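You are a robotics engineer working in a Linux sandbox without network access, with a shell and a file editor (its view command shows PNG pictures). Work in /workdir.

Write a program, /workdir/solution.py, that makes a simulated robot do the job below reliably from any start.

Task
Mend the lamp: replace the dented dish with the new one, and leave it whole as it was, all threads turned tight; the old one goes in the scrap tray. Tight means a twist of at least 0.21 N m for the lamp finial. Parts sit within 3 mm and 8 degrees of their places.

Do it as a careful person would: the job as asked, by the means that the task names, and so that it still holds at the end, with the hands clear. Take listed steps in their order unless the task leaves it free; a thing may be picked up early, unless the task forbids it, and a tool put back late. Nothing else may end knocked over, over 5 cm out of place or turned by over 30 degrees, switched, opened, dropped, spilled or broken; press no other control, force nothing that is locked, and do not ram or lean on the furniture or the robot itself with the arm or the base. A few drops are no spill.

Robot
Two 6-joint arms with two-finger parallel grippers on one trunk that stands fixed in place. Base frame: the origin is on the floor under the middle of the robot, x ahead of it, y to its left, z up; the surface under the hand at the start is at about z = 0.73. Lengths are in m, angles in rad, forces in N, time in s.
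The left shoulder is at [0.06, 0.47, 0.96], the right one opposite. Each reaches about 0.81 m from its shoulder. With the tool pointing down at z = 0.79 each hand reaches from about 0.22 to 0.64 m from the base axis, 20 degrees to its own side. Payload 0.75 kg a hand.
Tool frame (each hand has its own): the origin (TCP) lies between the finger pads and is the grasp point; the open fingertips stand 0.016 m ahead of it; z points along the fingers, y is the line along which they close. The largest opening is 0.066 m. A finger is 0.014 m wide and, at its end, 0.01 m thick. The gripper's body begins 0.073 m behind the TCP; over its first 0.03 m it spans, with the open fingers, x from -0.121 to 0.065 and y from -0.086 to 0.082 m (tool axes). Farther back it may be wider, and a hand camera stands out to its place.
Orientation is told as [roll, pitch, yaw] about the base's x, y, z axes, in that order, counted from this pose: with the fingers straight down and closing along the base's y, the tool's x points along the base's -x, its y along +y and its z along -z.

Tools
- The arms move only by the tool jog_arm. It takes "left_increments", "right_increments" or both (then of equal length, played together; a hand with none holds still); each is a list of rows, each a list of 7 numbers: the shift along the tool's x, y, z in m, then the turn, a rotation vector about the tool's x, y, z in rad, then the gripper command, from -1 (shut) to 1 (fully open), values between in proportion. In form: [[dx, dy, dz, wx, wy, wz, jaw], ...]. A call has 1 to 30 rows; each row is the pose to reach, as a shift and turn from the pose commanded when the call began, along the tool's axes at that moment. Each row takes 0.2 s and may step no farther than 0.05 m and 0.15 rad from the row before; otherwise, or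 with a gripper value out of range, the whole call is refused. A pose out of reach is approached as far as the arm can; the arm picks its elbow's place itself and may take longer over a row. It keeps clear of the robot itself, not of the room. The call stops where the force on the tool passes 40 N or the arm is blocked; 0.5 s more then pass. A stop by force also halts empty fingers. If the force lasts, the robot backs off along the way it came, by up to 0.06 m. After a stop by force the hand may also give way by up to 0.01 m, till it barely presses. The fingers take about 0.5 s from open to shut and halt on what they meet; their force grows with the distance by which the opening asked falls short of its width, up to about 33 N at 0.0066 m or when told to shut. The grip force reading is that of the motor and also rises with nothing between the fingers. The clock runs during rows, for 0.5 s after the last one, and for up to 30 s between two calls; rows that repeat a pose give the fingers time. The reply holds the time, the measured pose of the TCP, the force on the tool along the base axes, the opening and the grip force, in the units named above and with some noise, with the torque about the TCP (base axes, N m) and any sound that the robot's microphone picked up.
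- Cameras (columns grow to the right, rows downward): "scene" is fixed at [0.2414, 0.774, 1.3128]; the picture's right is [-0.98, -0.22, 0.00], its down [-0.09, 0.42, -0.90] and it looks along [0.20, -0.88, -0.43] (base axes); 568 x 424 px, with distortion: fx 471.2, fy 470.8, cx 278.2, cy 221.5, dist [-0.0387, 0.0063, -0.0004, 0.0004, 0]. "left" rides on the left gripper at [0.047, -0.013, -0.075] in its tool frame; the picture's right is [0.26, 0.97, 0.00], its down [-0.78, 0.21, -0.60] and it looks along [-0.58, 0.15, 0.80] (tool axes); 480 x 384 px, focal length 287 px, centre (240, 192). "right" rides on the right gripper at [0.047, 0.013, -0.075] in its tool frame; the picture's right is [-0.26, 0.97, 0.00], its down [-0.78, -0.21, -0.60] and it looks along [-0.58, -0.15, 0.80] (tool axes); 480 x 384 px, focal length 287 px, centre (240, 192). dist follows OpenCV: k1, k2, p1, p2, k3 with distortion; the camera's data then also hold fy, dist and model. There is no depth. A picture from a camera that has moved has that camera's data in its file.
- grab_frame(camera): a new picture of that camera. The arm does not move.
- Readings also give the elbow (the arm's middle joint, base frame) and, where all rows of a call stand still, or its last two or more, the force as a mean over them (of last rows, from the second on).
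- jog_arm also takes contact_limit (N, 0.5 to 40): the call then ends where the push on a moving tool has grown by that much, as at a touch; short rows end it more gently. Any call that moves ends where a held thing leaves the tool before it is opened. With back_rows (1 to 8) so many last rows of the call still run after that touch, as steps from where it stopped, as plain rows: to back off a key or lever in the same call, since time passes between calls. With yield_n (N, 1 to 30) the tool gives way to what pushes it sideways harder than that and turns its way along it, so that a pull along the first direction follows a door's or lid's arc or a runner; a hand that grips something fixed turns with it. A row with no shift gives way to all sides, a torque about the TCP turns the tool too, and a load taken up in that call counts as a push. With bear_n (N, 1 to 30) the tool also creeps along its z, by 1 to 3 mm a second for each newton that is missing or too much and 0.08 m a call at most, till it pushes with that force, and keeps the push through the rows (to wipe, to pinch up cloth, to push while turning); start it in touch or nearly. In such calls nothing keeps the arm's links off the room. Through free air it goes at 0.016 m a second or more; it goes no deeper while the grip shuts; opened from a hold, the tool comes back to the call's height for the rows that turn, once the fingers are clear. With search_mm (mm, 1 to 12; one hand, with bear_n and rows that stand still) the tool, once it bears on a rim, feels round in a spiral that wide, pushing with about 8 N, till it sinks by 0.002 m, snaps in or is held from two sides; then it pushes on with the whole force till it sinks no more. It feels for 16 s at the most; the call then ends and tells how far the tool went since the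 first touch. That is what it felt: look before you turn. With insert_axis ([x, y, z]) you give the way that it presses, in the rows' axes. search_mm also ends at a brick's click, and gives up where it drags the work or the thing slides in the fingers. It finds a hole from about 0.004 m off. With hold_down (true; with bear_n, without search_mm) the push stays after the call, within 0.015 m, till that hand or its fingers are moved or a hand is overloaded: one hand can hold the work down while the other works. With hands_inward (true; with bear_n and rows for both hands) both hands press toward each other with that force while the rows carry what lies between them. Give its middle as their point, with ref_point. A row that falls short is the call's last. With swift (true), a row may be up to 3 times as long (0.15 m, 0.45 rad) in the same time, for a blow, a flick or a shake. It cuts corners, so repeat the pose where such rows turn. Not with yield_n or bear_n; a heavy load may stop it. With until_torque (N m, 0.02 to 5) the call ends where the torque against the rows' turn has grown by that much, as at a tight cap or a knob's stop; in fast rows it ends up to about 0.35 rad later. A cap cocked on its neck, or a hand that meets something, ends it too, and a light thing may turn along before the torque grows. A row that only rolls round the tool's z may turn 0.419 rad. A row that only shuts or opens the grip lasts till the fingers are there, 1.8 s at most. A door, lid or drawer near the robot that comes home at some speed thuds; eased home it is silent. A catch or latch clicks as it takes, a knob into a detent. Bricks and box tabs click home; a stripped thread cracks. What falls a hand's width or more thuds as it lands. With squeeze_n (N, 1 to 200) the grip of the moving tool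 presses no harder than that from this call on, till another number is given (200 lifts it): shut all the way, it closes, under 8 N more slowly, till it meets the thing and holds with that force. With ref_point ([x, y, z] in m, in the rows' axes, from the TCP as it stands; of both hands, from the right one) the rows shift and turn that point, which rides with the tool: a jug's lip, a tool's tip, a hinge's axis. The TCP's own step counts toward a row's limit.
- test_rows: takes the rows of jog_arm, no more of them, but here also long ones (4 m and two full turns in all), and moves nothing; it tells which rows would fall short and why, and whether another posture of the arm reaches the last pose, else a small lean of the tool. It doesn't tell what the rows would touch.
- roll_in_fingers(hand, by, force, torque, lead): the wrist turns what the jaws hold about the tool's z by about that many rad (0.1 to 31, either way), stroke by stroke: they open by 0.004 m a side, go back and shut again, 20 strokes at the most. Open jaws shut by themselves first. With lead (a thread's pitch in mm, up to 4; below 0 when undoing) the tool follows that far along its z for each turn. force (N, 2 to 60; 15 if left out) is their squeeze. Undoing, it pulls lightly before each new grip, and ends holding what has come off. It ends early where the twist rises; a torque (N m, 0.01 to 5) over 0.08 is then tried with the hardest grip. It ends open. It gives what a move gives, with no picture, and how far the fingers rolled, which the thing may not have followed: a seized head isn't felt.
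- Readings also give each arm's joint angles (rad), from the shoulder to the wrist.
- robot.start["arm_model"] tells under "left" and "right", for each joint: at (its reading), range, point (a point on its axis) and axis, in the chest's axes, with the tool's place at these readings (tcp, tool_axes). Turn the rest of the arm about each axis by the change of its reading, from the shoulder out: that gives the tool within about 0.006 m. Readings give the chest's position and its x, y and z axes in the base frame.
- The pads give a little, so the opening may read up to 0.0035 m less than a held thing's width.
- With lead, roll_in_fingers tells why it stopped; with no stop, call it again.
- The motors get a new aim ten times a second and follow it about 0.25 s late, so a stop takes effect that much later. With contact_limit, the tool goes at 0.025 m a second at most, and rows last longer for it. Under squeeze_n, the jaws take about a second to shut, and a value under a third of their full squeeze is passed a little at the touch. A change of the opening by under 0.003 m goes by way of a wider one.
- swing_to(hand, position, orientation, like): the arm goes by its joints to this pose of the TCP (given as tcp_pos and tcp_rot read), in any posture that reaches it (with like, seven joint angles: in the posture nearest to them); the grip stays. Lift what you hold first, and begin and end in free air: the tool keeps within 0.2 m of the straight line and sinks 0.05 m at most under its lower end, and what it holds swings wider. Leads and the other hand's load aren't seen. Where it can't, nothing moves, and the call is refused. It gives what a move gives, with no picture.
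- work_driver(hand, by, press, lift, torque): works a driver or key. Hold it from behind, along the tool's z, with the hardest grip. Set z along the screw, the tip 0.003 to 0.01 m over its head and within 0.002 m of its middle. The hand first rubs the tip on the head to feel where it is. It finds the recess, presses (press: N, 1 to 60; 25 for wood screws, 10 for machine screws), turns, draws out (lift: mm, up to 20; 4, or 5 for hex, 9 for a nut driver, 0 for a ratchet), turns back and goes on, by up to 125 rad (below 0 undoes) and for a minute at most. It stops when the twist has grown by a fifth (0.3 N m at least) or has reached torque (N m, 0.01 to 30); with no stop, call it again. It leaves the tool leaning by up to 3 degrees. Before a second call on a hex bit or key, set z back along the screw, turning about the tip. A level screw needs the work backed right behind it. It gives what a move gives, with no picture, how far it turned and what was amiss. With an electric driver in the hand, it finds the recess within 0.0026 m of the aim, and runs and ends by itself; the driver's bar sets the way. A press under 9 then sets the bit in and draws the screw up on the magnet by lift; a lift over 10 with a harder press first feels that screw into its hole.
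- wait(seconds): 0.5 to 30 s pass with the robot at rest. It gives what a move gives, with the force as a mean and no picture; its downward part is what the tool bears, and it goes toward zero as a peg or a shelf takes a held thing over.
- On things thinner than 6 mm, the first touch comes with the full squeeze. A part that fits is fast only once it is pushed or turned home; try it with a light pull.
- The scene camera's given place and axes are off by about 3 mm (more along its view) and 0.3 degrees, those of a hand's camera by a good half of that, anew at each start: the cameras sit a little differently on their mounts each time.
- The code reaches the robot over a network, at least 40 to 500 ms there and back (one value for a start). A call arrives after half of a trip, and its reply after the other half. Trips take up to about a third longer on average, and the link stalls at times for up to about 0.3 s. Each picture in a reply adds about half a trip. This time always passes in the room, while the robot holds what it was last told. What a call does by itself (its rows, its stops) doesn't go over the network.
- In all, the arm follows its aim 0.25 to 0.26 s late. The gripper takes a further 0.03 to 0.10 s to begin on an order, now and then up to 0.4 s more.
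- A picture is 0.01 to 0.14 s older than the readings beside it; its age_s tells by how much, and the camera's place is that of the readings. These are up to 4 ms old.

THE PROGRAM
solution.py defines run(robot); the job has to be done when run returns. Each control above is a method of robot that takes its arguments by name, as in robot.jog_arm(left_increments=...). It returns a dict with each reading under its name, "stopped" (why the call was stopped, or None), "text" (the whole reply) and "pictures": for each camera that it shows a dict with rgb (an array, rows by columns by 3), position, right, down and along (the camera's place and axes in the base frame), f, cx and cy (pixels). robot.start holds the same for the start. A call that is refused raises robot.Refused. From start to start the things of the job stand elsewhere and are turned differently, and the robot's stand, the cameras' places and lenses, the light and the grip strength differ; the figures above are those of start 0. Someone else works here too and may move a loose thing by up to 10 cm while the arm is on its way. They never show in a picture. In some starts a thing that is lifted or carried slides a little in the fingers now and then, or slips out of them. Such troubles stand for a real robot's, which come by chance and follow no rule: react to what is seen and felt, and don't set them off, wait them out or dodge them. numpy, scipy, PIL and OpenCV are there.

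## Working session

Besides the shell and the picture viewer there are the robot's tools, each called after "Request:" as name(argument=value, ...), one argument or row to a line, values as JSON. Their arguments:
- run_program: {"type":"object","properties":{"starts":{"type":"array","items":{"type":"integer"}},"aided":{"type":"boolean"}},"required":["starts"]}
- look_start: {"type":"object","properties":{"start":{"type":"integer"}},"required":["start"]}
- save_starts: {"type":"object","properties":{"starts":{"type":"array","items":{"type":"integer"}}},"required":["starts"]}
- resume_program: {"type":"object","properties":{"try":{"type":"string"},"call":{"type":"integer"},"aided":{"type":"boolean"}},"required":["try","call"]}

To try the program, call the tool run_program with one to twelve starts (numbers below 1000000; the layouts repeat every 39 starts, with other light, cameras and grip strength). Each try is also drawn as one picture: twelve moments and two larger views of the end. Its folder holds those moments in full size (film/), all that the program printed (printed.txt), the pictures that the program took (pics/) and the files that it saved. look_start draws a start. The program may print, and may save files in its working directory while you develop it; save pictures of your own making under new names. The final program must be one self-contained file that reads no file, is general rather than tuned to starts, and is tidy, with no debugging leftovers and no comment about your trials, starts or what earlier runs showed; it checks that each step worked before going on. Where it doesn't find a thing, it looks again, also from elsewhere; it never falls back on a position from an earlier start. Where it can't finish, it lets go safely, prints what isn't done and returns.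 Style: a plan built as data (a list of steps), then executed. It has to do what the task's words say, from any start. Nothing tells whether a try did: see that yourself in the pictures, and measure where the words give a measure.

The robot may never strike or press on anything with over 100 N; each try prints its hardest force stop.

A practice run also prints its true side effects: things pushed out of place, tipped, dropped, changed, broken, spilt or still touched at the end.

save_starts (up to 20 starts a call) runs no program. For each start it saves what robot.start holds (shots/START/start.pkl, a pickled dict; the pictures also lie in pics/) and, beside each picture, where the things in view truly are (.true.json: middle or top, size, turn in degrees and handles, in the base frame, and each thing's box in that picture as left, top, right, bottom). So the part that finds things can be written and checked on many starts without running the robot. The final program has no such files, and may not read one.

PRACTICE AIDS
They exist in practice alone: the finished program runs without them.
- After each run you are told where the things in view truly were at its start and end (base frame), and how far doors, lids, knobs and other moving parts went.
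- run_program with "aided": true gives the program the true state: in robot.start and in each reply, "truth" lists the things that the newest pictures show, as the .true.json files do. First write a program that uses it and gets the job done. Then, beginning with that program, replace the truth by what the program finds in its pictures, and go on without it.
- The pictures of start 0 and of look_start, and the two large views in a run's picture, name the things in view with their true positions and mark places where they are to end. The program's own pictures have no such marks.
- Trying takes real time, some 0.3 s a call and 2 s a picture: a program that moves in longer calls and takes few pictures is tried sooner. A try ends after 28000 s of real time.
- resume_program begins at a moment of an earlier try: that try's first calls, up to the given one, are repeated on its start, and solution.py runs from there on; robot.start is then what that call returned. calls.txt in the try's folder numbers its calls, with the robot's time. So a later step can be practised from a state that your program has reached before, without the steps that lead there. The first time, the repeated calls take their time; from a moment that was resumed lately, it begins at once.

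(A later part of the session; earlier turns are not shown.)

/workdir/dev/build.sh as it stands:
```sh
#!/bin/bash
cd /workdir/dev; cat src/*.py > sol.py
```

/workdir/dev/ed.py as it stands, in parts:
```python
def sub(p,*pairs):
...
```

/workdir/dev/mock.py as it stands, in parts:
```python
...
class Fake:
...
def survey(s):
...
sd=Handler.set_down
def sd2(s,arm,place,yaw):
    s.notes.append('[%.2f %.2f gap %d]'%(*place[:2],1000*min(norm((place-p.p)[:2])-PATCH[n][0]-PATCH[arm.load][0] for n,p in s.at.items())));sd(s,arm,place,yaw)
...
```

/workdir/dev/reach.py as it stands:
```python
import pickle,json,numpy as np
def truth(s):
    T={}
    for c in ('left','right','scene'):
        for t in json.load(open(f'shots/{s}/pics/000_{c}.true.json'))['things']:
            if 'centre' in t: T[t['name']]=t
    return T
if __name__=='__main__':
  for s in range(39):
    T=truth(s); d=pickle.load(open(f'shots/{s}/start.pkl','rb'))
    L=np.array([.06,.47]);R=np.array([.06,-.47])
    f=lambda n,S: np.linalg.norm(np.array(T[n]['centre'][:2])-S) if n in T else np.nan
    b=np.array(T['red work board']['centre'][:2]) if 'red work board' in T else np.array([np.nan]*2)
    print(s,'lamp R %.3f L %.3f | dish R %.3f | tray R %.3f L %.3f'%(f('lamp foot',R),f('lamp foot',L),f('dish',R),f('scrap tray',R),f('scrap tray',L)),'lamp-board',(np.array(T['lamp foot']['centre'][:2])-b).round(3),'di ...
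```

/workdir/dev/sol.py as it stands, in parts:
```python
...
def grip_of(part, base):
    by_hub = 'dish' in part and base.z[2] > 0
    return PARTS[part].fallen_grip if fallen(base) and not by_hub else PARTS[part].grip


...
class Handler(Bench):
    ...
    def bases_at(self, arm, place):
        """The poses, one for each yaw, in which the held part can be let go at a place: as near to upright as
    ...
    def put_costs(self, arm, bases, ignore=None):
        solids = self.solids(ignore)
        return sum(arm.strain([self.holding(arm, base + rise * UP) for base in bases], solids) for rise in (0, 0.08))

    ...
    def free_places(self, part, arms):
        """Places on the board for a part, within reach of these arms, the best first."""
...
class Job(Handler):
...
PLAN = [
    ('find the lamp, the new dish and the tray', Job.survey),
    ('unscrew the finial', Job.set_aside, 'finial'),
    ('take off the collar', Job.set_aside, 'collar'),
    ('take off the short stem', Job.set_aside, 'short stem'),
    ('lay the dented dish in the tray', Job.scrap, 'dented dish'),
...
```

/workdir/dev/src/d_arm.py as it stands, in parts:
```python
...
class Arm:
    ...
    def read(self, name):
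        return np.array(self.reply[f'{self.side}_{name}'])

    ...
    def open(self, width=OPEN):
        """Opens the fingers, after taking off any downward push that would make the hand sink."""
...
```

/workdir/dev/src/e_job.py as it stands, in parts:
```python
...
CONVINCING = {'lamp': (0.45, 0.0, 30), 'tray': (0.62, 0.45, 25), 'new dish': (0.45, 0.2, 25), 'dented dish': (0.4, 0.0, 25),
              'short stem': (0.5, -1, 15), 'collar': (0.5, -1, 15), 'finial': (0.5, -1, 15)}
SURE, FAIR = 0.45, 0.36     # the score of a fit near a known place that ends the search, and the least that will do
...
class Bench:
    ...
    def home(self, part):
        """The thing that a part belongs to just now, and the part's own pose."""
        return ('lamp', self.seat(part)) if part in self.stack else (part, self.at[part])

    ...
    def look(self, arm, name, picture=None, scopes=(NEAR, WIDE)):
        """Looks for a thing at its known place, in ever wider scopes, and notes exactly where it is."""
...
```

```bash
cd /workdir; cat dev/harness.py; cat dev/mock.py; cat dev/sum.py; cat dev/exp4.py; cat dev/ed.py
```

```text
"""dev only: logs replies, pictures and fits"""
import sys,os,pickle,time,traceback; sys.path.insert(0,'/workdir/dev')
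import numpy as np,cv2
np.set_printoptions(precision=1,suppress=True,linewidth=200)
LOG=[];T={};S={'n':0,'t':0,'pic':0}
OUT=[]
def say(*a):
    if not OUT: OUT.append(open('dev.txt','a'))
    print('%3d %5.0f'%(S['n'],S['t']),*a,flush=True,file=OUT[0])
class Spy:
    def __init__(s,robot): s._r=robot;s.start=robot.start;s.Refused=robot.Refused;s.note(robot.start)
    def note(s,r):
        S['t']=r.get('time_s',S['t'])
        for t in r.get('truth',[]):
            if 'centre' in t:
                o=T.get(t['name'])
                if o and t['name'] in('lamp foot','scrap tray') and np.linalg.norm(np.subtract(o['centre'],t['centre']))>.01: say('TRUTH MOVED',t['name'],o['centre'],t['centre'])
                T[t['name']]=dict(t,n=S['n'])
    def slip(s,kw):
        key=next(k for k in kw if k.endswith('_increments'));rows=kw[key]
        if S.get('slip') is None or not getattr(S['job'],key[:-11]).load or 'bear_n' in kw: return None
        p=np.zeros(3)
        for i,row in enumerate(rows):
            S['slip']-=np.linalg.norm(np.array(row[:3])-p);p=np.array(row[:3])
            if S['slip']<0:
                more=(rows[i:]+[rows[-1]]*3)[:3]
                kw[key]=rows[:min(i,27)]+[r[:6]+[1.0] for r in more];S['slip']=None
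                return key
    def __getattr__(s,k):
        f=getattr(s._r,k)
        def g(**kw):
            cut=s.slip(kw) if k=='jog_arm' else None
            r=f(**kw);S['n']+=1;s.note(r)
            if cut:
                LOG.append((S['n'],k,kw,{a:b for a,b in r.items() if a!='pictures'}));say('INJECTED slip',r['text'][-60:].replace('\n',' ') if 'thud' in r['text'] else '')
                kw={cut:[[0,0,0,0,0,0,-1]]};r=f(**kw);S['n']+=1;r['stopped']='the held thing left the tool (injected)'
            LOG.append((S['n'],k,kw,{a:b for a,b in r.items() if a!='pictures'}))
            if k=='grab_frame': S['pic']=S['n']
            if r.get('stopped'): say('STOP',r['stopped'][:110])
            ex=[l for l in r['text'].split('\n') if not l.startswith(('stops so far','left_','right_','chest','time_s','left joints','right joints','taken','stopped','truth','head pan'))]
            if ex and k!='grab_frame': say('TEXT',str(ex)[:200])
            return r
        return g
FITS=[]
def draw(P,model,pose,txt=''):
    im=P.rgb[:,:,::-1].copy();im[P.free==0]=im[P.free==0]//2+np.array([50,0,0],'u1')
    F=P.outline(model,pose,4.0)
    if len(F):
        _,uv,_=P.lines(F,pose)
        for u in uv[np.abs(uv).max(1)<1000]: cv2.circle(im,tuple(np.round(u*8).astype(int)),4,(0,255,0),-1,cv2.LINE_AA,3)
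    cv2.putText(im,txt,(3,378),0,.5,(0,255,255),1);return im
def install(sol):
    os.makedirs('fits',exist_ok=True)
    orig=sol.Picture.search
    def label(model):
        return '+'.join(next((n for n,v in sol.SHAPES.items() if any(x is sh for x in v)),'fingers')[:6] for sh,_ in model if not isinstance(sh,sol.Bowl)).replace(' ','')
    def search(P,model,priors,spread,*a,**k):
        t=time.time();fit=orig(P,model,priors,spread,*a,**k);lab=label(model)
        desc=[(next(((n,i) for n,v in sol.SHAPES.items() for i,x in enumerate(v) if x is sh),None),lv) for sh,lv in model]
        FITS.append(dict(pic=S['pic'],model=desc,tool=(P.tool.p,P.tool.R),camera=(P.camera.p,P.camera.R),priors=[(p.p,p.R) for p in priors],spread=spread,fit=(fit.pose.p,fit.pose.R,fit.score,fit.count),free=cv2.imencode('.png',P.free)[1],truth=dict(T)))
        if fit.score>.3: cv2.imwrite('fits/%03d_%03d_%s.jpg'%(S['pic'],len(FITS),lab),draw(P,model,fit.pose,'%d %s %.2f %d'%(S['pic'],lab,fit.score,fit.count)))
        if fit.score>.4 or len(priors)==1: say('  fit',lab,'%.2f'%fit.score,fit.count,'d',(fit.pose.p-priors[0].p)*1000,np.degrees(sol.rotvec(fit.pose.R@priors[0].R.T)),'%.1fs'%(time.time()-t))
        return fit
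    sol.Picture.search=search
    acc=sol.Job.accept
    N={'lamp':('lamp foot',.1015),'tray':('scrap tray',.012),'new dish':('dish',.02),'dented dish':('dented dish',.02),'short stem':('short stem',.018),'collar':('lotus collar',.009),'finial':('lamp finial',.026)}
    def accept(job,arm,picture,name,fit):
        acc(job,arm,picture,name,fit);t=T.get(N[name][0])
        say(' seen',arm.side[0],name,(job.at[name].p*1000).round(1),'err',(job.at[name].p+[0,0,N[name][1]]-t['centre'])*1000 if t else None,'E',np.degrees(sol.rotvec(arm.true_turn)))
    sol.Job.accept=accept
    sr=sol.Job.sight_rod
    def sight_rod(job,arm):
        sr(job,arm);t=T.get(N[arm.load][0]);c=T.get('lamp foot')
        say(' off_tip',arm.load,job.off_tip(arm)*1000,'true',(np.subtract(t['centre'],c['centre'])-[0,0,N[arm.load][1]+.1015])*1000 if t and c else None)
    sol.Job.sight_rod=sight_rod
def finish(job=None):
    pickle.dump((LOG,FITS),open('log.pkl','wb'))
    if job is not None: cv2.imwrite('bare.png',(job.board*(255-128*job.taken)).astype('u1')[::-1,::-1])

def save_state(job):
    os.makedirs('state',exist_ok=True)
    keep=[(a,a.robot,a.reply) for a in job.arms]
    for a in job.arms: a.robot=None;a.reply={k:v for k,v in a.reply.items() if k!='pictures'}
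    pickle.dump(job,open('state/%03d.pkl'%S['n'],'wb'))
    for a,r,rep in keep: a.robot=r;a.reply=rep
def load_state(path,robot):
    job=pickle.load(open(path,'rb'))
    for a in job.arms: a.robot=robot
    return job

def dump_view(job,arm,tag):
    shot=arm.robot.grab_frame(camera=arm.side)['pictures'][arm.side]
    import sol
    arm.as_read=sol.camera_pose(shot)@arm.given_mount.inv
    os.makedirs('views',exist_ok=True)
    pickle.dump(dict(png=cv2.imencode('.png',shot['rgb'])[1],shot={k:shot[k] for k in('f','cx','cy')},tool=arm.tool,mount=arm.mount,side=arm.side,at=dict(job.at),stack=list(job.stack),undone=job.undone,board=np.packbits(job.board),truth=dict(T),n=S['n'],tag=tag),open('views/%03d.pkl'%S['n'],'wb'))
import sys,pickle,time,traceback; sys.path.insert(0,'/workdir/dev')
import numpy as np,sol
from sol import *
from reach import truth
np.set_printoptions(precision=2,suppress=True,linewidth=200)
class Fake:
    class Refused(Exception): pass
    def __init__(s,n):
        s.start=pickle.load(open(f'shots/{n}/start.pkl','rb'));s.r={k:v for k,v in s.start.items() if k.startswith(('left_','right_'))};s.r['stopped']=None;s.t=0;s.n=0;s.pics=0;s.mingap=1
    def jog_arm(s,**kw):
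        side='left' if 'left_increments' in kw else 'right';rows=np.array(kw[side+'_increments']);assert 1<=len(rows)<=30
        prev=Pose()
        for w in rows:
            P=Pose(w[:3],rot(w[3:6]));d=prev.inv@P;prev=P
            assert norm(d.p)<=.05 and norm(rotvec(d.R))<=(.419 if not w[:5].any() else .15),(d.p,rotvec(d.R))
        T=Pose(s.r[side+'_tcp_pos'],euler('xyz',s.r[side+'_tcp_rot'])@FINGERS_DOWN)@P
        arm=getattr(s.job,side);job=s.job
        if 'bear_n' in kw and arm.load:
            b=T(arm.load_pose.p);floor=job.seat(arm.load).p[2] if norm((b-job.at['lamp'].p)[:2])<.01 else .745
            if arm.load=='finial' and floor>.8: floor=.947
            T=T+(-min(b[2]-floor,.0032*len(rows)+.008)*UP)
        s.r=dict(s.r);s.r[side+'_tcp_pos']=T.p;s.r[side+'_tcp_rot']=Rotation.from_matrix(T.R@FINGERS_DOWN).as_euler('xyz')
        if rows[-1,6]>-1: s.r[side+'_width']=(rows[-1,6]+1)/2*OPEN
        s.r[side+'_wrist_torque']=-T.z*(.4 if job.undone<=0 else 0)
        s.t+=.2*len(rows)+1;s.n+=1;return s.r
    def wait(s,seconds): return s.r
Arm.aim_for=lambda s,q:q
def picture(s,**k): s.robot.pics+=1
Arm.picture=picture
def look(s,arm,name,picture=None,near=False):
    if picture is None: arm.picture()
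    return True
Bench.look=look
def grasp(s,arm,part,sq): arm.shut(sq);arm.robot.r[arm.side+'_width']=PARTS[part].width;return True
Handler.grasp=grasp
Handler.check_hold=lambda s,arm:arm.picture() or 1
Handler.is_seated=lambda s,a,p:s.stack.append(p) or True
Bench.board_view=lambda s,p:(s.board,0*s.board)
def survey(s):
    T=s.T
    s.at={'lamp':upright([*T['lamp foot']['centre'][:2],.745],np.radians(T['lamp foot']['yaw']-18)),'tray':upright([*T['scrap tray']['centre'][:2],.745]),'new dish':upright([*T['dish']['centre'][:2],.745],np.radians(T['dish']['yaw']-18))}
    s.board=np.uint8((np.abs(GRID[...,:2]-T['red work board']['centre'][:2])<[.175,.36]).all(-1))
    for a in s.arms: a.move(a.tool+max(1.1-a.tool.p[2],.005)*UP)
    for a in sorted(s.arms,key=lambda a:abs(a.tool.p[1])):
        if abs(a.tool.p[1])<.17: s.go_to(a,OVERVIEWS[0])
    for v in OVERVIEWS[:2]:
        for a in s.arms: s.go_to(a,v)
lift=Handler.lift
sd=Handler.set_down
def sd2(s,arm,place,yaw):
    s.notes.append('[%.2f %.2f gap %d]'%(*place[:2],1000*min(norm((place-p.p)[:2])-PATCH[n][0]-PATCH[arm.load][0] for n,p in s.at.items())));sd(s,arm,place,yaw)
Handler.set_down=sd2
def lift2(s,arm,part):
    s.notes.append('%s:%s%.2f'%(part[:3],arm.side[0],np.arccos(min(1,-arm.tool.z[2]))));lift(s,arm,part)
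Handler.lift=lift2
fo=Arm.follow
def fo2(s,path,*a,**k):
    if s.load and k.get('relax') and not a and len(path)<5:
        q=np.vstack([np.linspace(a,b,12) for a,b in zip([s.q,*path],path)]);z=s.links(q)[2][:,2]
        if abs(z[0]-z[-1])>.05: s.robot.job.notes.append('^%d'%(1000*(z.max()-max(z[0],z[-1]))))
    return fo(s,path,*a,**k)
Arm.follow=fo2
def sr(s,arm): pass
Handler.sight_rod=sr
if __name__=='__main__':
  for n in map(int,sys.argv[1:]):
    r=Fake(n);job=r.job=Job(r);job.T=truth(n);job.notes=[];t=time.time()
    try:
        survey(job)
        for _,step,*a in PLAN[1:]: step(job,*a)
        print(n,'ok t=%d calls=%d pics=%d cpu=%d'%(r.t,r.n,r.pics,time.time()-t),*job.notes,flush=True)
    except Trouble as e: print(n,'FAIL',step.__name__,a,e,*job.notes,{k:v.p[:2] for k,v in job.at.items()},flush=True)
    except KeyError as e: print(n,'no truth',e)
"""summary of runs: prints, stops, end truth"""
import sys,pickle,re,numpy as np
for d in sys.argv[1:]:
    try: LOG,FITS=pickle.load(open(d+'/log.pkl','rb'))
    except Exception as e: print(d,e);continue
    T0,T={},{}
    for n,k,kw,r in LOG:
        for t in r.get('truth',[]):
            if 'centre' in t: T0.setdefault(t['name'],t);T[t['name']]=t
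    f0,f=T0.get('lamp foot'),T.get('lamp foot')
    print('==',d,'calls',len(LOG),'t %.0f'%LOG[-1][3].get('time_s',0),'walk',(np.subtract(f['centre'],f0['centre'])*1000).round()[:2] if f else '',f and f['yaw']-f0['yaw'])
    for l in open(d+'/dev.txt'):
        if 'PRINT' in l and 'is mended' not in l or 'STOP' in l and 'torque grew' not in l or 'TEXT' in l and 'sound' in l or 'MOVED' in l: print('   ',l.rstrip()[:170])
    s=open(d+'/printed.txt').read()
    if 'Traceback' in s: print(s[s.index('Traceback'):][-900:])
import sys,traceback; sys.path.insert(0,'/workdir/dev')
import harness as H, sol
from sol import *
N={'new dish':'dish','collar':'lotus collar','finial':'lamp finial'}
def run(robot):
    H.install(sol); robot=H.Spy(robot); job=H.S['job']=Job(robot)
    P=lambda *a:H.say('X',*a)
    def views(tag):
        for arm in job.arms:
            for v in OVERVIEWS[:2]: job.go_to(arm,v);H.dump_view(job,arm,tag)
            job.go_to(arm,REST)
    try:
        job.survey();rng=np.random.default_rng(int(job.at['lamp'].p[0]*1e5));back=rng.random()<.35
        views('before')
        for part in ['finial','collar','short stem','dented dish','new dish']:
            try:
                if back and 'dish' not in part: job.set_aside(part)
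                H.S['slip']=rng.uniform(.05,.12)+.1*(part=='dented dish')*rng.random()
                n0=H.S['n']
                if part=='dented dish': job.scrap(part)
                elif part=='new dish' or back and part!='finial': job.fit_on(part)
                elif back: job.screw_on()
                else: job.set_aside(part)
            except Trouble as e: P(part,e)
            job.empty_hands();n1=H.S['n'];views(part)
            t=H.T[N.get(part,part)];b=H.T['red work board']['centre']
            P('DROP',part,'back' if back else 'out',t['centre'] if t['n']>n1 else 'UNSEEN','tilt',t['tilt'],'from lamp',(np.subtract(t['centre'],H.T['lamp foot']['centre'])*1000)[:2].round(),'on board',(np.subtract(t['centre'],b)*1000)[:2].round())
            if np.hypot(*np.subtract(t['centre'],H.T['lamp foot']['centre'])[:2])<.06 and t['centre'][2]>.8:
                P('stays on the lamp');break
            if t['n']>n1 and t['tilt']<15 and part not in job.at: job.at[part]=upright(np.array(t['centre'])-PARTS[part].height/2*UP)
    except Exception: traceback.print_exc(file=sys.stdout)
    H.finish(job)
def sub(p,*pairs):
    p='/workdir/dev/src/'+p;s=open(p).read()
    for a,b in pairs:
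        if isinstance(a,tuple):
            i=s.index(a[0]);j=s.index(a[1],i) if a[1] else len(s);s=s[:i]+b+s[j:]
        else:
            assert s.count(a)==1,(p,a,s.count(a));s=s.replace(a,b)
    open(p,'w').write(s)
```

```bash
cd /workdir/dev; cat > /tmp/e1.py <<'EOF'
from ed import sub
sub('e_job.py',("'short stem': (0.5, -1, 15), 'collar': (0.5, -1, 15), 'finial': (0.5, -1, 15)}","'short stem': (0.5, -1, 22), 'collar': (0.5, -1, 22), 'finial': (0.5, -1, 22)}"))
s=open('mock.py').read()
s=s.replace("def look(s,arm,name,picture=None,near=False):","def look(s,arm,name,picture=None,scopes=None):")
s=s.replace("PARTS[part].width;","grip_of(part,s.home(part)[1]).width;")
s=s.replace("Handler.is_seated=lambda s,a,p:s.stack.append(p) or True","Handler.check_top=lambda s,a,p:p in s.stack or s.stack.append(p) or True")
s=s.replace("def sd2(s,arm,place,yaw):\n","def sd2(s,arm,base):\n    place=base.p\n").replace("sd(s,arm,place,yaw)","sd(s,arm,base)")
open('mock.py','w').write(s)
EOF
PYTHONPATH=. python /tmp/e1.py; bash build.sh; cd ..; cat /tmp/t2.py; (OMP_NUM_THREADS=1 python dev/mock.py $(seq 0 2 38) > /tmp/m0.txt 2>&1 & OMP_NUM_THREADS=1 python dev/mock.py $(seq 1 2 38) > /tmp/m1.txt 2>&1; wait); cat /tmp/m0.txt /tmp/m1.txt | cut -c1-330
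```

```text
import sys,glob,time;sys.path.insert(0,'/workdir/dev')
from views import *
np.set_printoptions(precision=1,suppress=True,linewidth=200)
for f in sorted(glob.glob(sys.argv[1]))[int(sys.argv[2])::2]:
    v,P,job,t=load(f);part=v['tag']
    if part=='before' or part in job.stack: continue
    T=v['truth'][N.get(part,part)]
    if T['centre'][2]>.8 and t: continue
    vis=bool(t) and P.shows(P.project(np.array([t['centre']])))[0]
    job.at.pop(part,None);job.astray={part};t0=time.time()
    fit=job.spot(P,part)
    if vis or fit: print(f[5:],part,T['tilt'],'vis' if vis else 'hidden',fit and 's%.2f r%.2f m%.0f n%d tilt %.0f err %s'%(fit.score,fit.on_red,fit.merit,fit.count,np.degrees(np.arccos(fit.pose.z[2])),(middle(part,fit.pose)-T['centre'])*1000),'%.0fs'%(time.time()-t0),flush=True)
Still running in the background as job /tmp/bash_jobs.1000/c25d90df8cf0 (pid 2636).
```

```bash
cat /tmp/m0.txt /tmp/m1.txt | cut -c1-330
```

```text
0 ok t=509 calls=195 pics=57 cpu=46 fin:r0.00 ^52 [0.47 -0.31 gap 113] col:r0.00 ^10 [0.40 -0.40 gap 79] sho:r0.00 ^45 [0.59 -0.31 gap 80] den:l0.70 ^10 [0.51 0.16 gap -132] new:r0.10 ^10 sho:r0.00 ^38 col:r0.00 ^2 fin:r0.00 ^2
2 ok t=514 calls=196 pics=57 cpu=57 fin:l0.00 ^9 [0.23 0.27 gap 35] col:l0.00 ^50 [0.47 0.10 gap 86] sho:l0.00 ^45 [0.48 0.25 gap 42] den:l0.00 ^35 [0.35 0.31 gap -132] new:r0.50 ^10 sho:l0.00 ^38 col:l0.00 ^43 fin:l0.00 ^0
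4 ok t=502 calls=194 pics=57 cpu=56 fin:r0.00 ^52 [0.46 -0.20 gap 82] col:r0.00 ^50 [0.52 -0.29 gap 70] sho:r0.00 ^46 [0.50 -0.10 gap 79] den:l0.30 ^10 [0.46 0.27 gap -132] new:r0.00 ^10 sho:r0.00 ^10 col:r0.00 ^3 fin:r0.00 ^2
6 ok t=525 calls=200 pics=57 cpu=48 fin:r0.00 ^11 [0.48 -0.22 gap 82] col:r0.00 ^10 [0.52 -0.31 gap 65] sho:r0.00 ^45 [0.56 -0.20 gap 41] den:l0.30 ^10 [0.46 0.26 gap -132] new:r0.00 ^10 sho:r0.00 ^37 col:r0.00 ^4 fin:r0.00 ^0
8 ok t=975 calls=334 pics=91 cpu=58 fin:r0.12 ^10 [0.30 -0.15 gap 81] col:r0.10 ^50 [0.49 -0.30 gap 51] sho:r0.10 ^10 [0.30 -0.06 gap 55] den:l0.90 ^31 [0.42 0.25 gap -131] new:r0.10 ^26 sho:r0.10 ^4 col:r0.20 ^11 fin:r0.12 ^4
10 ok t=523 calls=199 pics=57 cpu=59 fin:r0.00 ^52 [0.50 -0.32 gap 82] col:r0.00 ^50 [0.53 -0.23 gap 52] sho:r0.00 ^10 [0.30 -0.36 gap 33] den:l0.60 ^32 [0.46 0.24 gap -132] new:r0.00 ^14 sho:r0.00 ^3 col:r0.00 ^43 fin:r0.00 ^44
12 ok t=532 calls=199 pics=57 cpu=62 fin:r0.00 ^10 [0.39 -0.45 gap 81] col:r0.00 ^10 [0.35 -0.25 gap 81] sho:r0.00 ^9 [0.50 -0.47 gap 75] den:l0.80 ^10 [0.47 0.10 gap -132] new:r0.00 ^26 sho:r0.00 ^9 col:r0.00 ^4 fin:r0.00 ^3
14 ok t=518 calls=197 pics=57 cpu=48 fin:r0.00 ^52 [0.43 -0.37 gap 114] col:r0.00 ^9 [0.33 -0.42 gap 78] sho:r0.00 ^45 [0.55 -0.36 gap 80] den:l0.90 ^31 [0.46 0.17 gap -131] new:r0.00 ^10 sho:r0.00 ^10 col:r0.00 ^9 fin:r0.00 ^2
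16 ok t=959 calls=332 pics=91 cpu=55 fin:r0.36 ^10 [0.50 -0.17 gap 114] col:r0.30 ^10 [0.50 -0.29 gap 82] sho:r0.30 ^10 [0.38 -0.28 gap 81] den:l0.20 ^10 [0.42 0.21 gap -132] new:r0.30 ^10 sho:r0.30 ^4 col:r0.30 ^3 fin:r0.36 ^0
18 ok t=953 calls=329 pics=91 cpu=52 fin:r0.20 ^51 [0.52 -0.19 gap 122] col:r0.20 ^10 [0.51 -0.31 gap 82] sho:r0.20 ^44 [0.52 -0.09 gap 65] den:l0.10 ^10 [0.47 0.25 gap -132] new:r0.20 ^3 sho:r0.20 ^0 col:r0.20 ^3 fin:r0.20 ^3
1 ok t=991 calls=339 pics=91 cpu=65 fin:l0.12 ^10 [0.29 0.20 gap 47] col:l0.10 ^10 [0.26 0.31 gap 60] sho:l0.10 ^10 [0.26 0.11 gap 64] den:l0.10 ^10 [0.41 0.26 gap -132] new:r0.40 ^4 sho:l0.10 ^0 col:l0.20 ^3 fin:l0.12 ^10
3 ok t=531 calls=201 pics=57 cpu=58 fin:r0.00 ^52 [0.51 -0.24 gap 79] col:r0.00 ^9 [0.30 -0.27 gap 45] sho:r0.00 ^46 [0.52 -0.15 gap 50] den:l0.50 ^10 [0.42 0.25 gap -132] new:r0.00 ^26 sho:r0.00 ^0 col:r0.00 ^2 fin:r0.00 ^0
5 ok t=508 calls=196 pics=57 cpu=55 fin:r0.00 ^10 [0.36 -0.47 gap 80] col:r0.00 ^10 [0.29 -0.38 gap 78] sho:r0.00 ^9 [0.47 -0.49 gap 71] den:r0.40 ^33 [0.41 0.09 gap -132] new:r0.00 ^2 sho:r0.10 ^10 col:r0.00 ^2 fin:r0.00 ^2
7 ok t=964 calls=331 pics=91 cpu=56 fin:r0.12 ^10 [0.45 -0.37 gap 78] col:r0.10 ^10 [0.30 -0.29 gap 81] sho:r0.10 ^10 [0.29 -0.17 gap 81] den:l0.40 ^10 [0.42 0.20 gap -132] new:r0.10 ^13 sho:r0.10 ^1 col:r0.10 ^4 fin:r0.12 ^4
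9 ok t=517 calls=197 pics=57 cpu=53 fin:r0.00 ^52 [0.40 -0.35 gap 84] col:r0.00 ^51 [0.51 -0.39 gap 80] sho:r0.00 ^10 [0.33 -0.44 gap 79] den:l0.70 ^10 [0.47 0.15 gap -132] new:r0.00 ^10 sho:r0.00 ^2 col:r0.00 ^9 fin:r0.00 ^2
11 ok t=992 calls=337 pics=91 cpu=66 fin:l0.24 ^10 [0.31 0.23 gap 61] col:l0.20 ^10 [0.32 0.14 gap 52] sho:l0.20 ^10 [0.34 0.29 gap 25] den:l0.20 ^34 [0.47 0.23 gap -132] new:r0.50 ^10 sho:l0.20 ^4 col:l0.30 ^3 fin:l0.24 ^14
13 ok t=515 calls=195 pics=57 cpu=62 fin:r0.00 ^10 [0.39 -0.39 gap 82] col:r0.00 ^10 [0.27 -0.37 gap 84] sho:r0.00 ^10 [0.24 -0.19 gap 68] den:l0.40 ^10 [0.37 0.15 gap -132] new:r0.00 ^0 sho:r0.20 ^5 col:r0.00 ^4 fin:r0.00 ^3
15 ok t=522 calls=196 pics=57 cpu=56 fin:r0.00 ^10 [0.45 -0.19 gap 87] col:r0.00 ^10 [0.34 -0.25 gap 80] sho:r0.00 ^45 [0.56 -0.22 gap 82] den:l0.30 ^10 [0.47 0.21 gap -132] new:r0.00 ^10 sho:r0.00 ^9 col:r0.00 ^1 fin:r0.00 ^2
17 ok t=967 calls=337 pics=91 cpu=60 fin:l0.16 ^10 [0.30 0.18 gap 103] col:l0.10 ^10 [0.31 0.36 gap 56] sho:l0.10 ^10 [0.30 0.06 gap 85] den:l0.10 ^10 [0.46 0.31 gap -132] new:l0.60 ^10 sho:l0.10 ^4 col:l0.10 ^4 fin:l0.16 ^2
```

```bash
cd /workdir; cp dev/sol.py solution.py; python -c "import ast;ast.parse(open('solution.py').read())"; for n in 117 120 121 122; do echo $n $((n%39)); done
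```

```text
117 0
120 3
121 4
122 5
```

Request:
run_program(
  starts=[120,121],
)

```text
start 120: the program ran to its end; ended at 875 s after 371 calls; force stops 0; side effects: none; picture: runs/031_start120/film.png
truly, at the start (base frame, m): lamp foot middle [0.359, -0.101, 0.847], turned -91.0 degrees; long stem middle [0.359, -0.101, 0.818], turned -91.0 degrees; dish middle [0.398, -0.337, 0.765], turned -44.0 degrees; short stem middle [0.359, -0.101, 0.905], turned -91.0 degrees; lotus collar middle [0.359, -0.101, 0.932], turned -91.0 degrees; lamp finial middle [0.359, -0.101, 0.967], turned -91.0 degrees; dented dish middle [0.359, -0.101, 0.867], turned -91.0 degrees; scrap tray top [0.417, 0.249, 0.749], turned -90.0 degrees; red work board middle [0.402, -0.026, 0.737], turned -90.0 degrees; scrap tray middle [0.417, 0.249, 0.757], turned -90.0 degrees
truly, at the end (base frame, m): lamp foot middle [0.375, -0.08, 0.847], turned -109.0 degrees; dented dish middle [0.417, 0.248, 0.769], turned -172.0 degrees; scrap tray top [0.417, 0.249, 0.749], turned -90.0 degrees; scrap tray middle [0.417, 0.249, 0.757], turned -90.0 degrees
The lamp is mended.

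start 121: the program ran to its end; ended at 983 s after 409 calls; force stops 0; side effects: none; picture: runs/031_start121/film.png
truly, at the start (base frame, m): lamp foot middle [0.334, -0.052, 0.847], turned -77.0 degrees; long stem middle [0.334, -0.052, 0.818], turned -77.0 degrees; dish middle [0.329, -0.289, 0.765], turned -11.0 degrees; short stem middle [0.334, -0.052, 0.905], turned -77.0 degrees; lotus collar middle [0.334, -0.052, 0.932], turned -77.0 degrees; lamp finial middle [0.334, -0.052, 0.967], turned -77.0 degrees; dented dish middle [0.334, -0.052, 0.867], turned -77.0 degrees; scrap tray top [0.462, 0.273, 0.749], turned -90.0 degrees; red work board middle [0.444, -0.002, 0.737], turned -90.0 degrees; scrap tray middle [0.462, 0.273, 0.757], turned -90.0 degrees
truly, at the end (base frame, m): lamp foot middle [0.338, -0.039, 0.847], turned -85.0 degrees; long stem middle [0.339, -0.038, 0.818], turned -85.0 degrees; dish middle [0.339, -0.038, 0.867], turned -158.0 degrees; short stem middle [0.339, -0.038, 0.905], turned 161.0 degrees; lotus collar middle [0.339, -0.039, 0.932], turned -82.0 degrees; lamp finial middle [0.338, -0.039, 0.967], turned 4.0 degrees; dented dish middle [0.466, 0.277, 0.769], turned 20.0 degrees; scrap tray top [0.462, 0.274, 0.749], turned -90.0 degrees; scrap tray middle [0.462, 0.274, 0.757], turned -90.0 degrees
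Could not put on the short stem: the short stem slipped out of the fingers
The lamp is mended.
```

View /workdir/runs/031_start120/film.png

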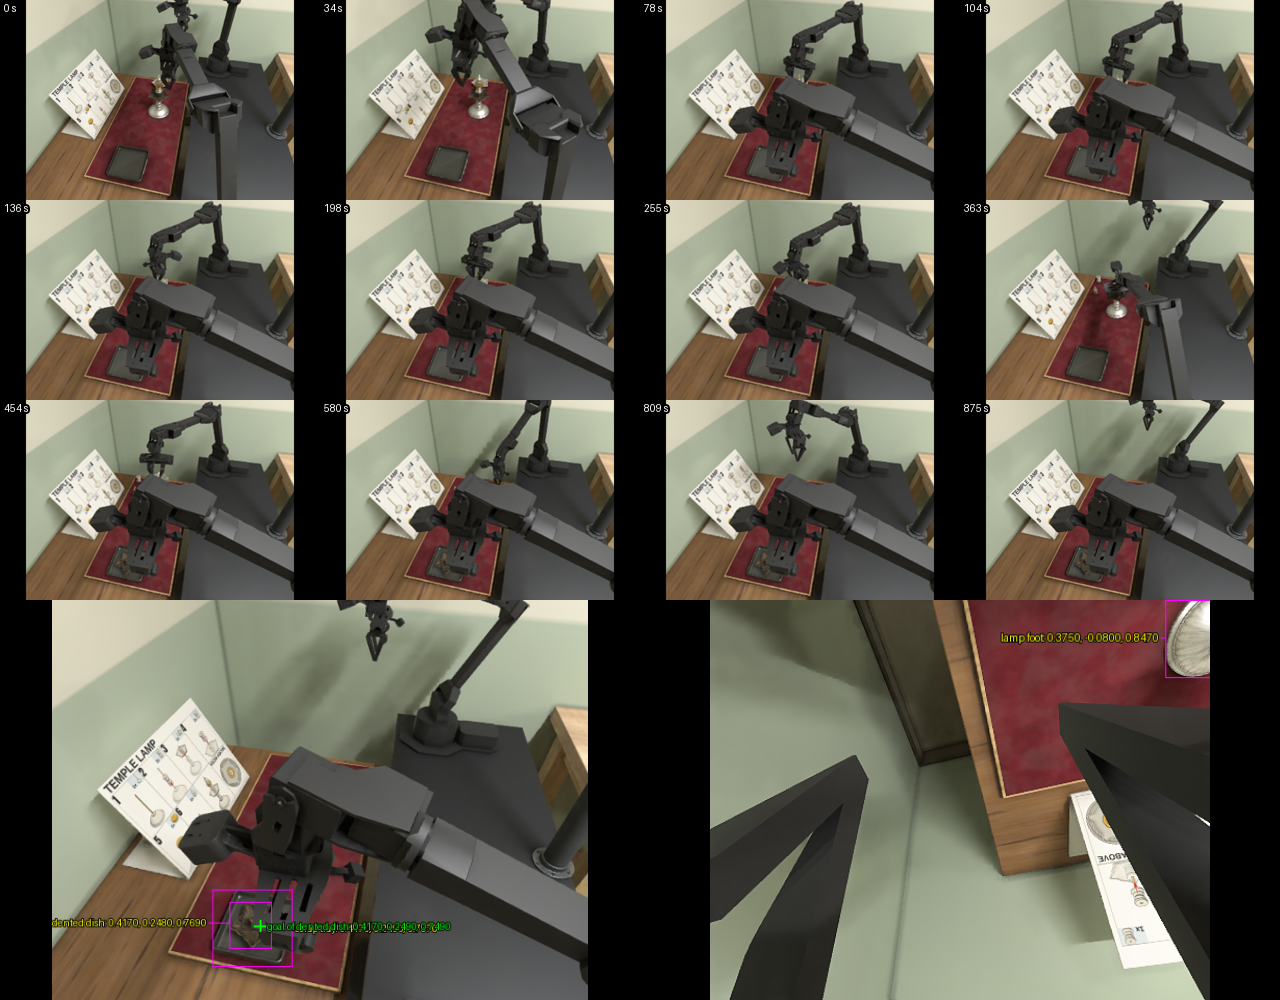

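View /workdir/runs/031_start121/film.png

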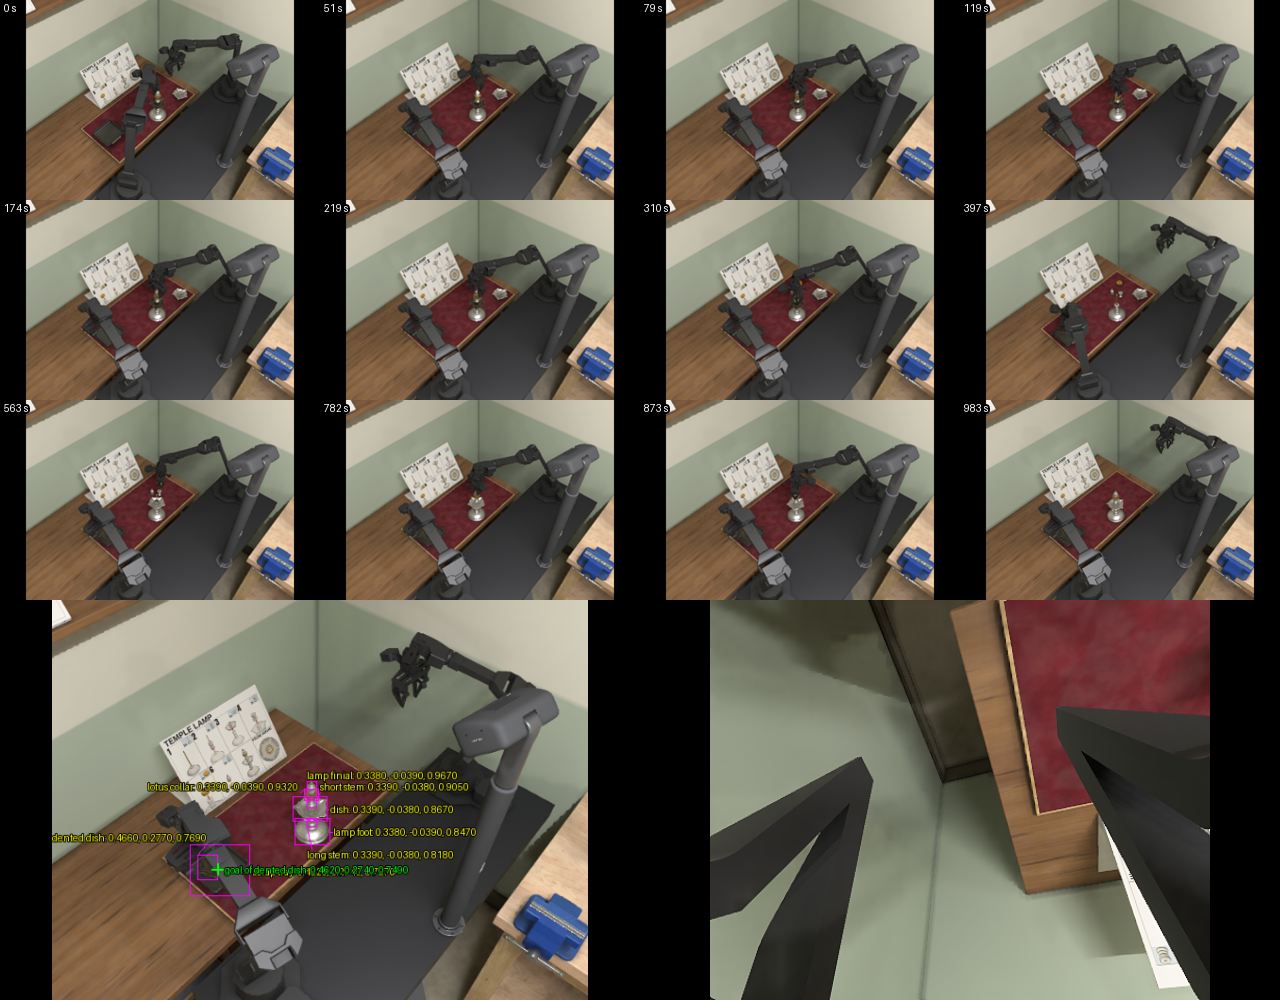

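```bash
cd /workdir; tail -n +11 /tmp/m0.txt | cut -c1-300;  tail -n +10 /tmp/m1.txt | cut -c1-300; ls runs/031_start120 runs/031_start120/film
```

```text
20 ok t=509 calls=196 pics=57 cpu=63 fin:r0.00 ^10 [0.25 -0.14 gap 100] col:r0.00 ^10 [0.24 -0.26 gap 71] sho:r0.00 ^10 [0.26 -0.37 gap 51] den:l0.70 ^10 [0.37 0.20 gap -132] new:r0.00 ^10 sho:r0.00 ^3 col:r0.30 ^16 fin:r0.00 ^2
22 ok t=984 calls=341 pics=96 cpu=63 fin:r0.28 ^10 [0.52 -0.31 gap 122] col:r0.20 ^10 [0.41 -0.36 gap 69] sho:r0.20 ^10 [0.31 -0.10 gap 71] den:r0.20 ^10 [0.36 0.04 gap 80] den:l0.00 [0.46 0.23 gap -132] new:r0.20 ^4 sho:r0.20 ^4 col:r0.20 ^3 fin:r0.28 ^3
24 ok t=537 calls=205 pics=57 cpu=86 fin:l0.00 ^2 [0.24 0.22 gap 61] col:l0.00 ^50 [0.45 0.18 gap 52] sho:l0.00 ^10 [0.24 0.33 gap 33] den:l0.00 ^10 [0.36 0.31 gap -132] new:r0.20 ^14 sho:l0.10 ^2 col:l0.00 ^42 fin:l0.00 ^0
26 ok t=532 calls=200 pics=57 cpu=63 fin:r0.00 ^10 [0.50 -0.14 gap 97] col:r0.00 ^10 [0.35 -0.19 gap 63] sho:r0.00 ^46 [0.57 -0.23 gap 79] den:l0.10 ^10 [0.46 0.25 gap -132] new:r0.00 ^11 sho:r0.00 ^9 col:r0.00 ^1 fin:r0.00 ^0
28 ok t=964 calls=332 pics=91 cpu=57 fin:r0.28 ^10 [0.53 -0.27 gap 129] col:r0.20 ^10 [0.53 -0.39 gap 82] sho:r0.20 ^10 [0.31 -0.16 gap 79] den:l0.70 ^10 [0.47 0.17 gap -132] new:r0.20 ^4 sho:r0.20 ^3 col:r0.20 ^3 fin:r0.28 ^3
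30 ok t=528 calls=198 pics=57 cpu=55 fin:l0.00 ^10 [0.32 0.26 gap 57] col:l0.00 ^51 [0.54 0.12 gap 45] sho:l0.00 ^45 [0.60 0.27 gap 29] den:l0.00 ^35 [0.47 0.25 gap -132] new:r0.30 ^4 sho:l0.40 ^35 col:l0.10 ^0 fin:l0.00 ^3
32 no truth 'scrap tray'
34 ok t=510 calls=195 pics=57 cpu=58 fin:l0.00 ^52 [0.46 0.11 gap 83] col:l0.00 ^10 [0.24 0.20 gap 39] sho:l0.00 ^10 [0.23 0.29 gap 41] den:l0.00 ^10 [0.36 0.26 gap -132] new:r0.10 ^11 sho:l0.00 ^3 col:l0.00 ^6 fin:l0.00 ^0
36 ok t=966 calls=338 pics=91 cpu=52 fin:r0.16 ^10 [0.35 -0.34 gap 80] col:r0.20 ^50 [0.51 -0.13 gap 56] sho:r0.20 ^9 [0.53 -0.37 gap 67] den:l0.20 ^34 [0.47 0.20 gap -132] new:r0.20 ^26 sho:r0.20 ^10 col:r0.10 ^42 fin:r0.16 ^4
38 ok t=961 calls=329 pics=91 cpu=53 fin:r0.20 ^10 [0.49 -0.25 gap 93] col:r0.20 ^10 [0.52 -0.38 gap 90] sho:r0.20 ^10 [0.42 -0.44 gap 75] den:l0.60 ^10 [0.47 0.13 gap -132] new:r0.20 ^3 sho:r0.20 ^4 col:r0.20 ^3 fin:r0.20 ^0
19 ok t=991 calls=337 pics=91 cpu=60 fin:r0.12 ^11 [0.42 -0.19 gap 81] col:r0.10 ^10 [0.30 -0.19 gap 50] sho:r0.10 ^10 [0.44 -0.37 gap 52] den:l0.30 ^10 [0.37 0.20 gap -132] new:r0.10 ^4 sho:r0.10 ^4 col:r0.10 ^4 fin:r0.12 ^0
21 ok t=553 calls=204 pics=57 cpu=53 fin:r0.00 ^52 [0.50 -0.30 gap 83] col:r0.00 ^51 [0.49 -0.39 gap 52] sho:r0.00 ^9 [0.26 -0.22 gap 79] den:l0.80 ^31 [0.41 0.20 gap -132] new:r0.00 ^27 sho:r0.00 ^0 col:r0.00 ^43 fin:r0.00 ^2
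23 ok t=518 calls=196 pics=57 cpu=73 fin:r0.00 ^10 [0.39 -0.39 gap 102] col:r0.00 ^10 [0.28 -0.41 gap 73] sho:r0.00 ^46 [0.46 -0.31 gap 78] den:l0.30 ^10 [0.37 0.15 gap -132] new:r0.00 ^12 sho:r0.00 ^2 col:r0.00 ^2 fin:r0.00 ^2
25 ok t=963 calls=332 pics=91 cpu=64 fin:r0.12 ^51 [0.52 -0.21 gap 83] col:r0.10 ^10 [0.53 -0.31 gap 67] sho:r0.10 ^10 [0.34 -0.17 gap 34] den:l0.10 ^10 [0.46 0.25 gap -132] new:r0.10 ^10 sho:r0.10 ^0 col:r0.10 ^3 fin:r0.12 ^3
27 ok t=548 calls=204 pics=57 cpu=59 fin:r0.00 ^10 [0.46 -0.36 gap 81] col:r0.00 ^10 [0.45 -0.28 gap 47] sho:r0.00 ^45 [0.54 -0.19 gap 81] den:l0.70 ^31 [0.42 0.20 gap -132] new:r0.00 ^10 sho:r0.00 ^10 col:r0.00 ^42 fin:r0.00 ^44
29 FAIL set_aside ['short stem'] there is no way to put the short stem down fin:l0.00 ^10 [0.31 0.28 gap 66] col:l0.00 ^10 [0.31 0.20 gap 47] sho:l0.00 {'lamp': array([0.39, 0.05]), 'tray': array([0.47, 0.24]), 'new dish': array([ 0.46, -0.29]), 'finial': array([0.31, 0.28]), 'collar': array([0.31, 
31 ok t=966 calls=331 pics=91 cpu=55 fin:l0.24 ^10 [0.32 0.23 gap 60] col:l0.20 ^10 [0.32 -0.08 gap 44] sho:l0.20 ^10 [0.32 0.15 gap 50] den:l0.20 ^34 [0.47 0.23 gap -132] new:r0.50 ^10 sho:l0.30 ^4 col:l0.20 ^0 fin:l0.24 ^15
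33 ok t=515 calls=197 pics=57 cpu=51 fin:r0.00 ^52 [0.51 -0.42 gap 84] col:r0.00 ^51 [0.54 -0.31 gap 80] sho:r0.00 ^9 [0.31 0.02 gap 80] den:r0.60 ^32 [0.47 0.10 gap -132] new:r0.00 ^2 sho:r0.00 ^38 col:r0.20 ^42 fin:r0.00 ^43
35 ok t=551 calls=210 pics=62 cpu=64 fin:r0.00 ^52 [0.50 -0.34 gap 83] col:r0.00 ^10 [0.31 -0.18 gap 79] sho:r0.00 ^10 [0.47 -0.41 gap 45] den:r0.00 ^10 [0.37 0.00 gap 73] den:l0.00 [0.46 0.19 gap -132] new:r0.00 ^10 sho:r0.00 ^4 col:r0.00 ^2 fin:r0.00 ^0
37 no truth 'scrap tray'
runs/031_start120:
calls.txt
film
film.png
pics
printed.txt
solution.py

runs/031_start120/film:
00_0s.png
01_34s.png
02_78s.png
03_104s.png
04_136s.png
05_198s.png
06_255s.png
07_363s.png
08_454s.png
09_580s.png
10_809s.png
11_875s.png
```

```bash
cd /workdir; cat > /tmp/d29.py <<'EOF'
import sys;sys.path.insert(0,'/workdir/dev')
from mock import *
r=Fake(29);job=r.job=Job(r);job.T=truth(29);job.notes=[]
survey(job)
print(job.T['red work board'])
try:
    for _,step,*a in PLAN[1:]: step(job,*a)
except Trouble as e:
    arm=job.left;print(e,arm.load_pose.p,arm.load_pose.R)
    for cost,place in job.free_places(arm.load,{arm}):
        b=job.bases_at(arm,place);print('%.2f'%cost,place,job.put_costs(arm,b).min())
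    print(list(job.free_places('new dish',job.arms))[:2])
EOF
OMP_NUM_THREADS=1 python /tmp/d29.py; tail -5 runs/031_start120/calls.txt; ls -la --time-style=full-iso runs/031_start120 runs/031_start121
```

```text
{'name': 'red work board', 'centre': [0.447, -0.037, 0.737], 'size': [0.74, 0.37, 0.015], 'yaw': -91.0, 'tilt': 0, 'foot_top_z': [0.73, 0.745], 'box': [93, 159, 358, 424]}
there is no way to put the short stem down [ 0.   -0.    0.03] [[ 0.34 -0.94  0.  ]
 [-0.94 -0.34  0.  ]
 [ 0.    0.   -1.  ]]
2.29 [0.56 0.08 0.74] inf
2.37 [0.56 0.11 0.74] inf
2.40 [0.53 0.08 0.74] inf
2.45 [0.53 0.11 0.74] inf
2.48 [0.5  0.11 0.74] inf
2.50 [0.5  0.08 0.74] inf
2.83 [0.56 0.05 0.74] inf
2.96 [0.53 0.05 0.74] inf
3.10 [0.5  0.05 0.74] inf
3.15 [ 0.31 -0.    0.74] inf
3.27 [0.56 0.02 0.74] inf
3.39 [0.58 0.13 0.74] inf
3.40 [0.59 0.09 0.74] inf
3.40 [0.53 0.02 0.74] inf
3.49 [0.31 0.1  0.74] inf
3.50 [0.59 0.16 0.74] inf
3.53 [ 0.31 -0.03  0.74] inf
3.54 [0.5  0.02 0.74] inf
3.67 [ 0.54 -0.01  0.74] inf
3.77 [0.31 0.13 0.74] inf
3.78 [ 0.51 -0.01  0.74] inf
3.82 [0.59 0.06 0.74] inf
3.88 [ 0.48 -0.01  0.74] inf
3.98 [0.34 0.14 0.74] inf
3.98 [ 0.51 -0.04  0.74] inf
[(np.float64(4.034180057944242), array([ 0.37, -0.13,  0.74])), (np.float64(4.055836096066099), array([ 0.37, -0.1 ,  0.74]))]
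367 862.5 s jog_arm
368 864.3 s jog_arm
369 865.3 s jog_arm
370 868.0 s jog_arm
371 875.0 s jog_arm
runs/031_start120:
total 1292
drwxr-xr-x  4 agent agent    4096 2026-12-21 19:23:08.763908221 +0000 .
drwxr-xr-x 98 agent agent    4096 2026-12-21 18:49:44.831824231 +0000 ..
-rw-r--r--  1 agent agent    7480 1970-01-01 00:00:00.000000000 +0000 calls.txt
drwxr-xr-x  2 agent agent    4096 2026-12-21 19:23:08.683908217 +0000 film
-rw-r--r--  1 agent agent 1206877 1970-01-01 00:00:00.000000000 +0000 film.png
drwxr-xr-x  2 agent agent    4096 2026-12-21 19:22:11.982790774 +0000 pics
-rw-r--r--  1 agent agent      20 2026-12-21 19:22:34.915906802 +0000 printed.txt
-rw-r--r--  1 agent agent   84244 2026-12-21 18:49:44.183665625 +0000 solution.py

runs/031_start121:
total 1292
drwxr-xr-x  4 agent agent    4096 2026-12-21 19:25:25.415913948 +0000 .
drwxr-xr-x 98 agent agent    4096 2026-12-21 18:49:44.831824231 +0000 ..
-rw-r--r--  1 agent agent    8270 1970-01-01 00:00:00.000000000 +0000 calls.txt
drwxr-xr-x  2 agent agent    4096 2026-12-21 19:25:25.319913944 +0000 film
-rw-r--r--  1 agent agent 1202523 1970-01-01 00:00:00.000000000 +0000 film.png
drwxr-xr-x  2 agent agent    4096 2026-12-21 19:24:21.669029725 +0000 pics
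-rw-r--r--  1 agent agent      95 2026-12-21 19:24:48.807912414 +0000 printed.txt
-rw-r--r--  1 agent agent   84244 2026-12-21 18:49:44.839483503 +0000 solution.py
```

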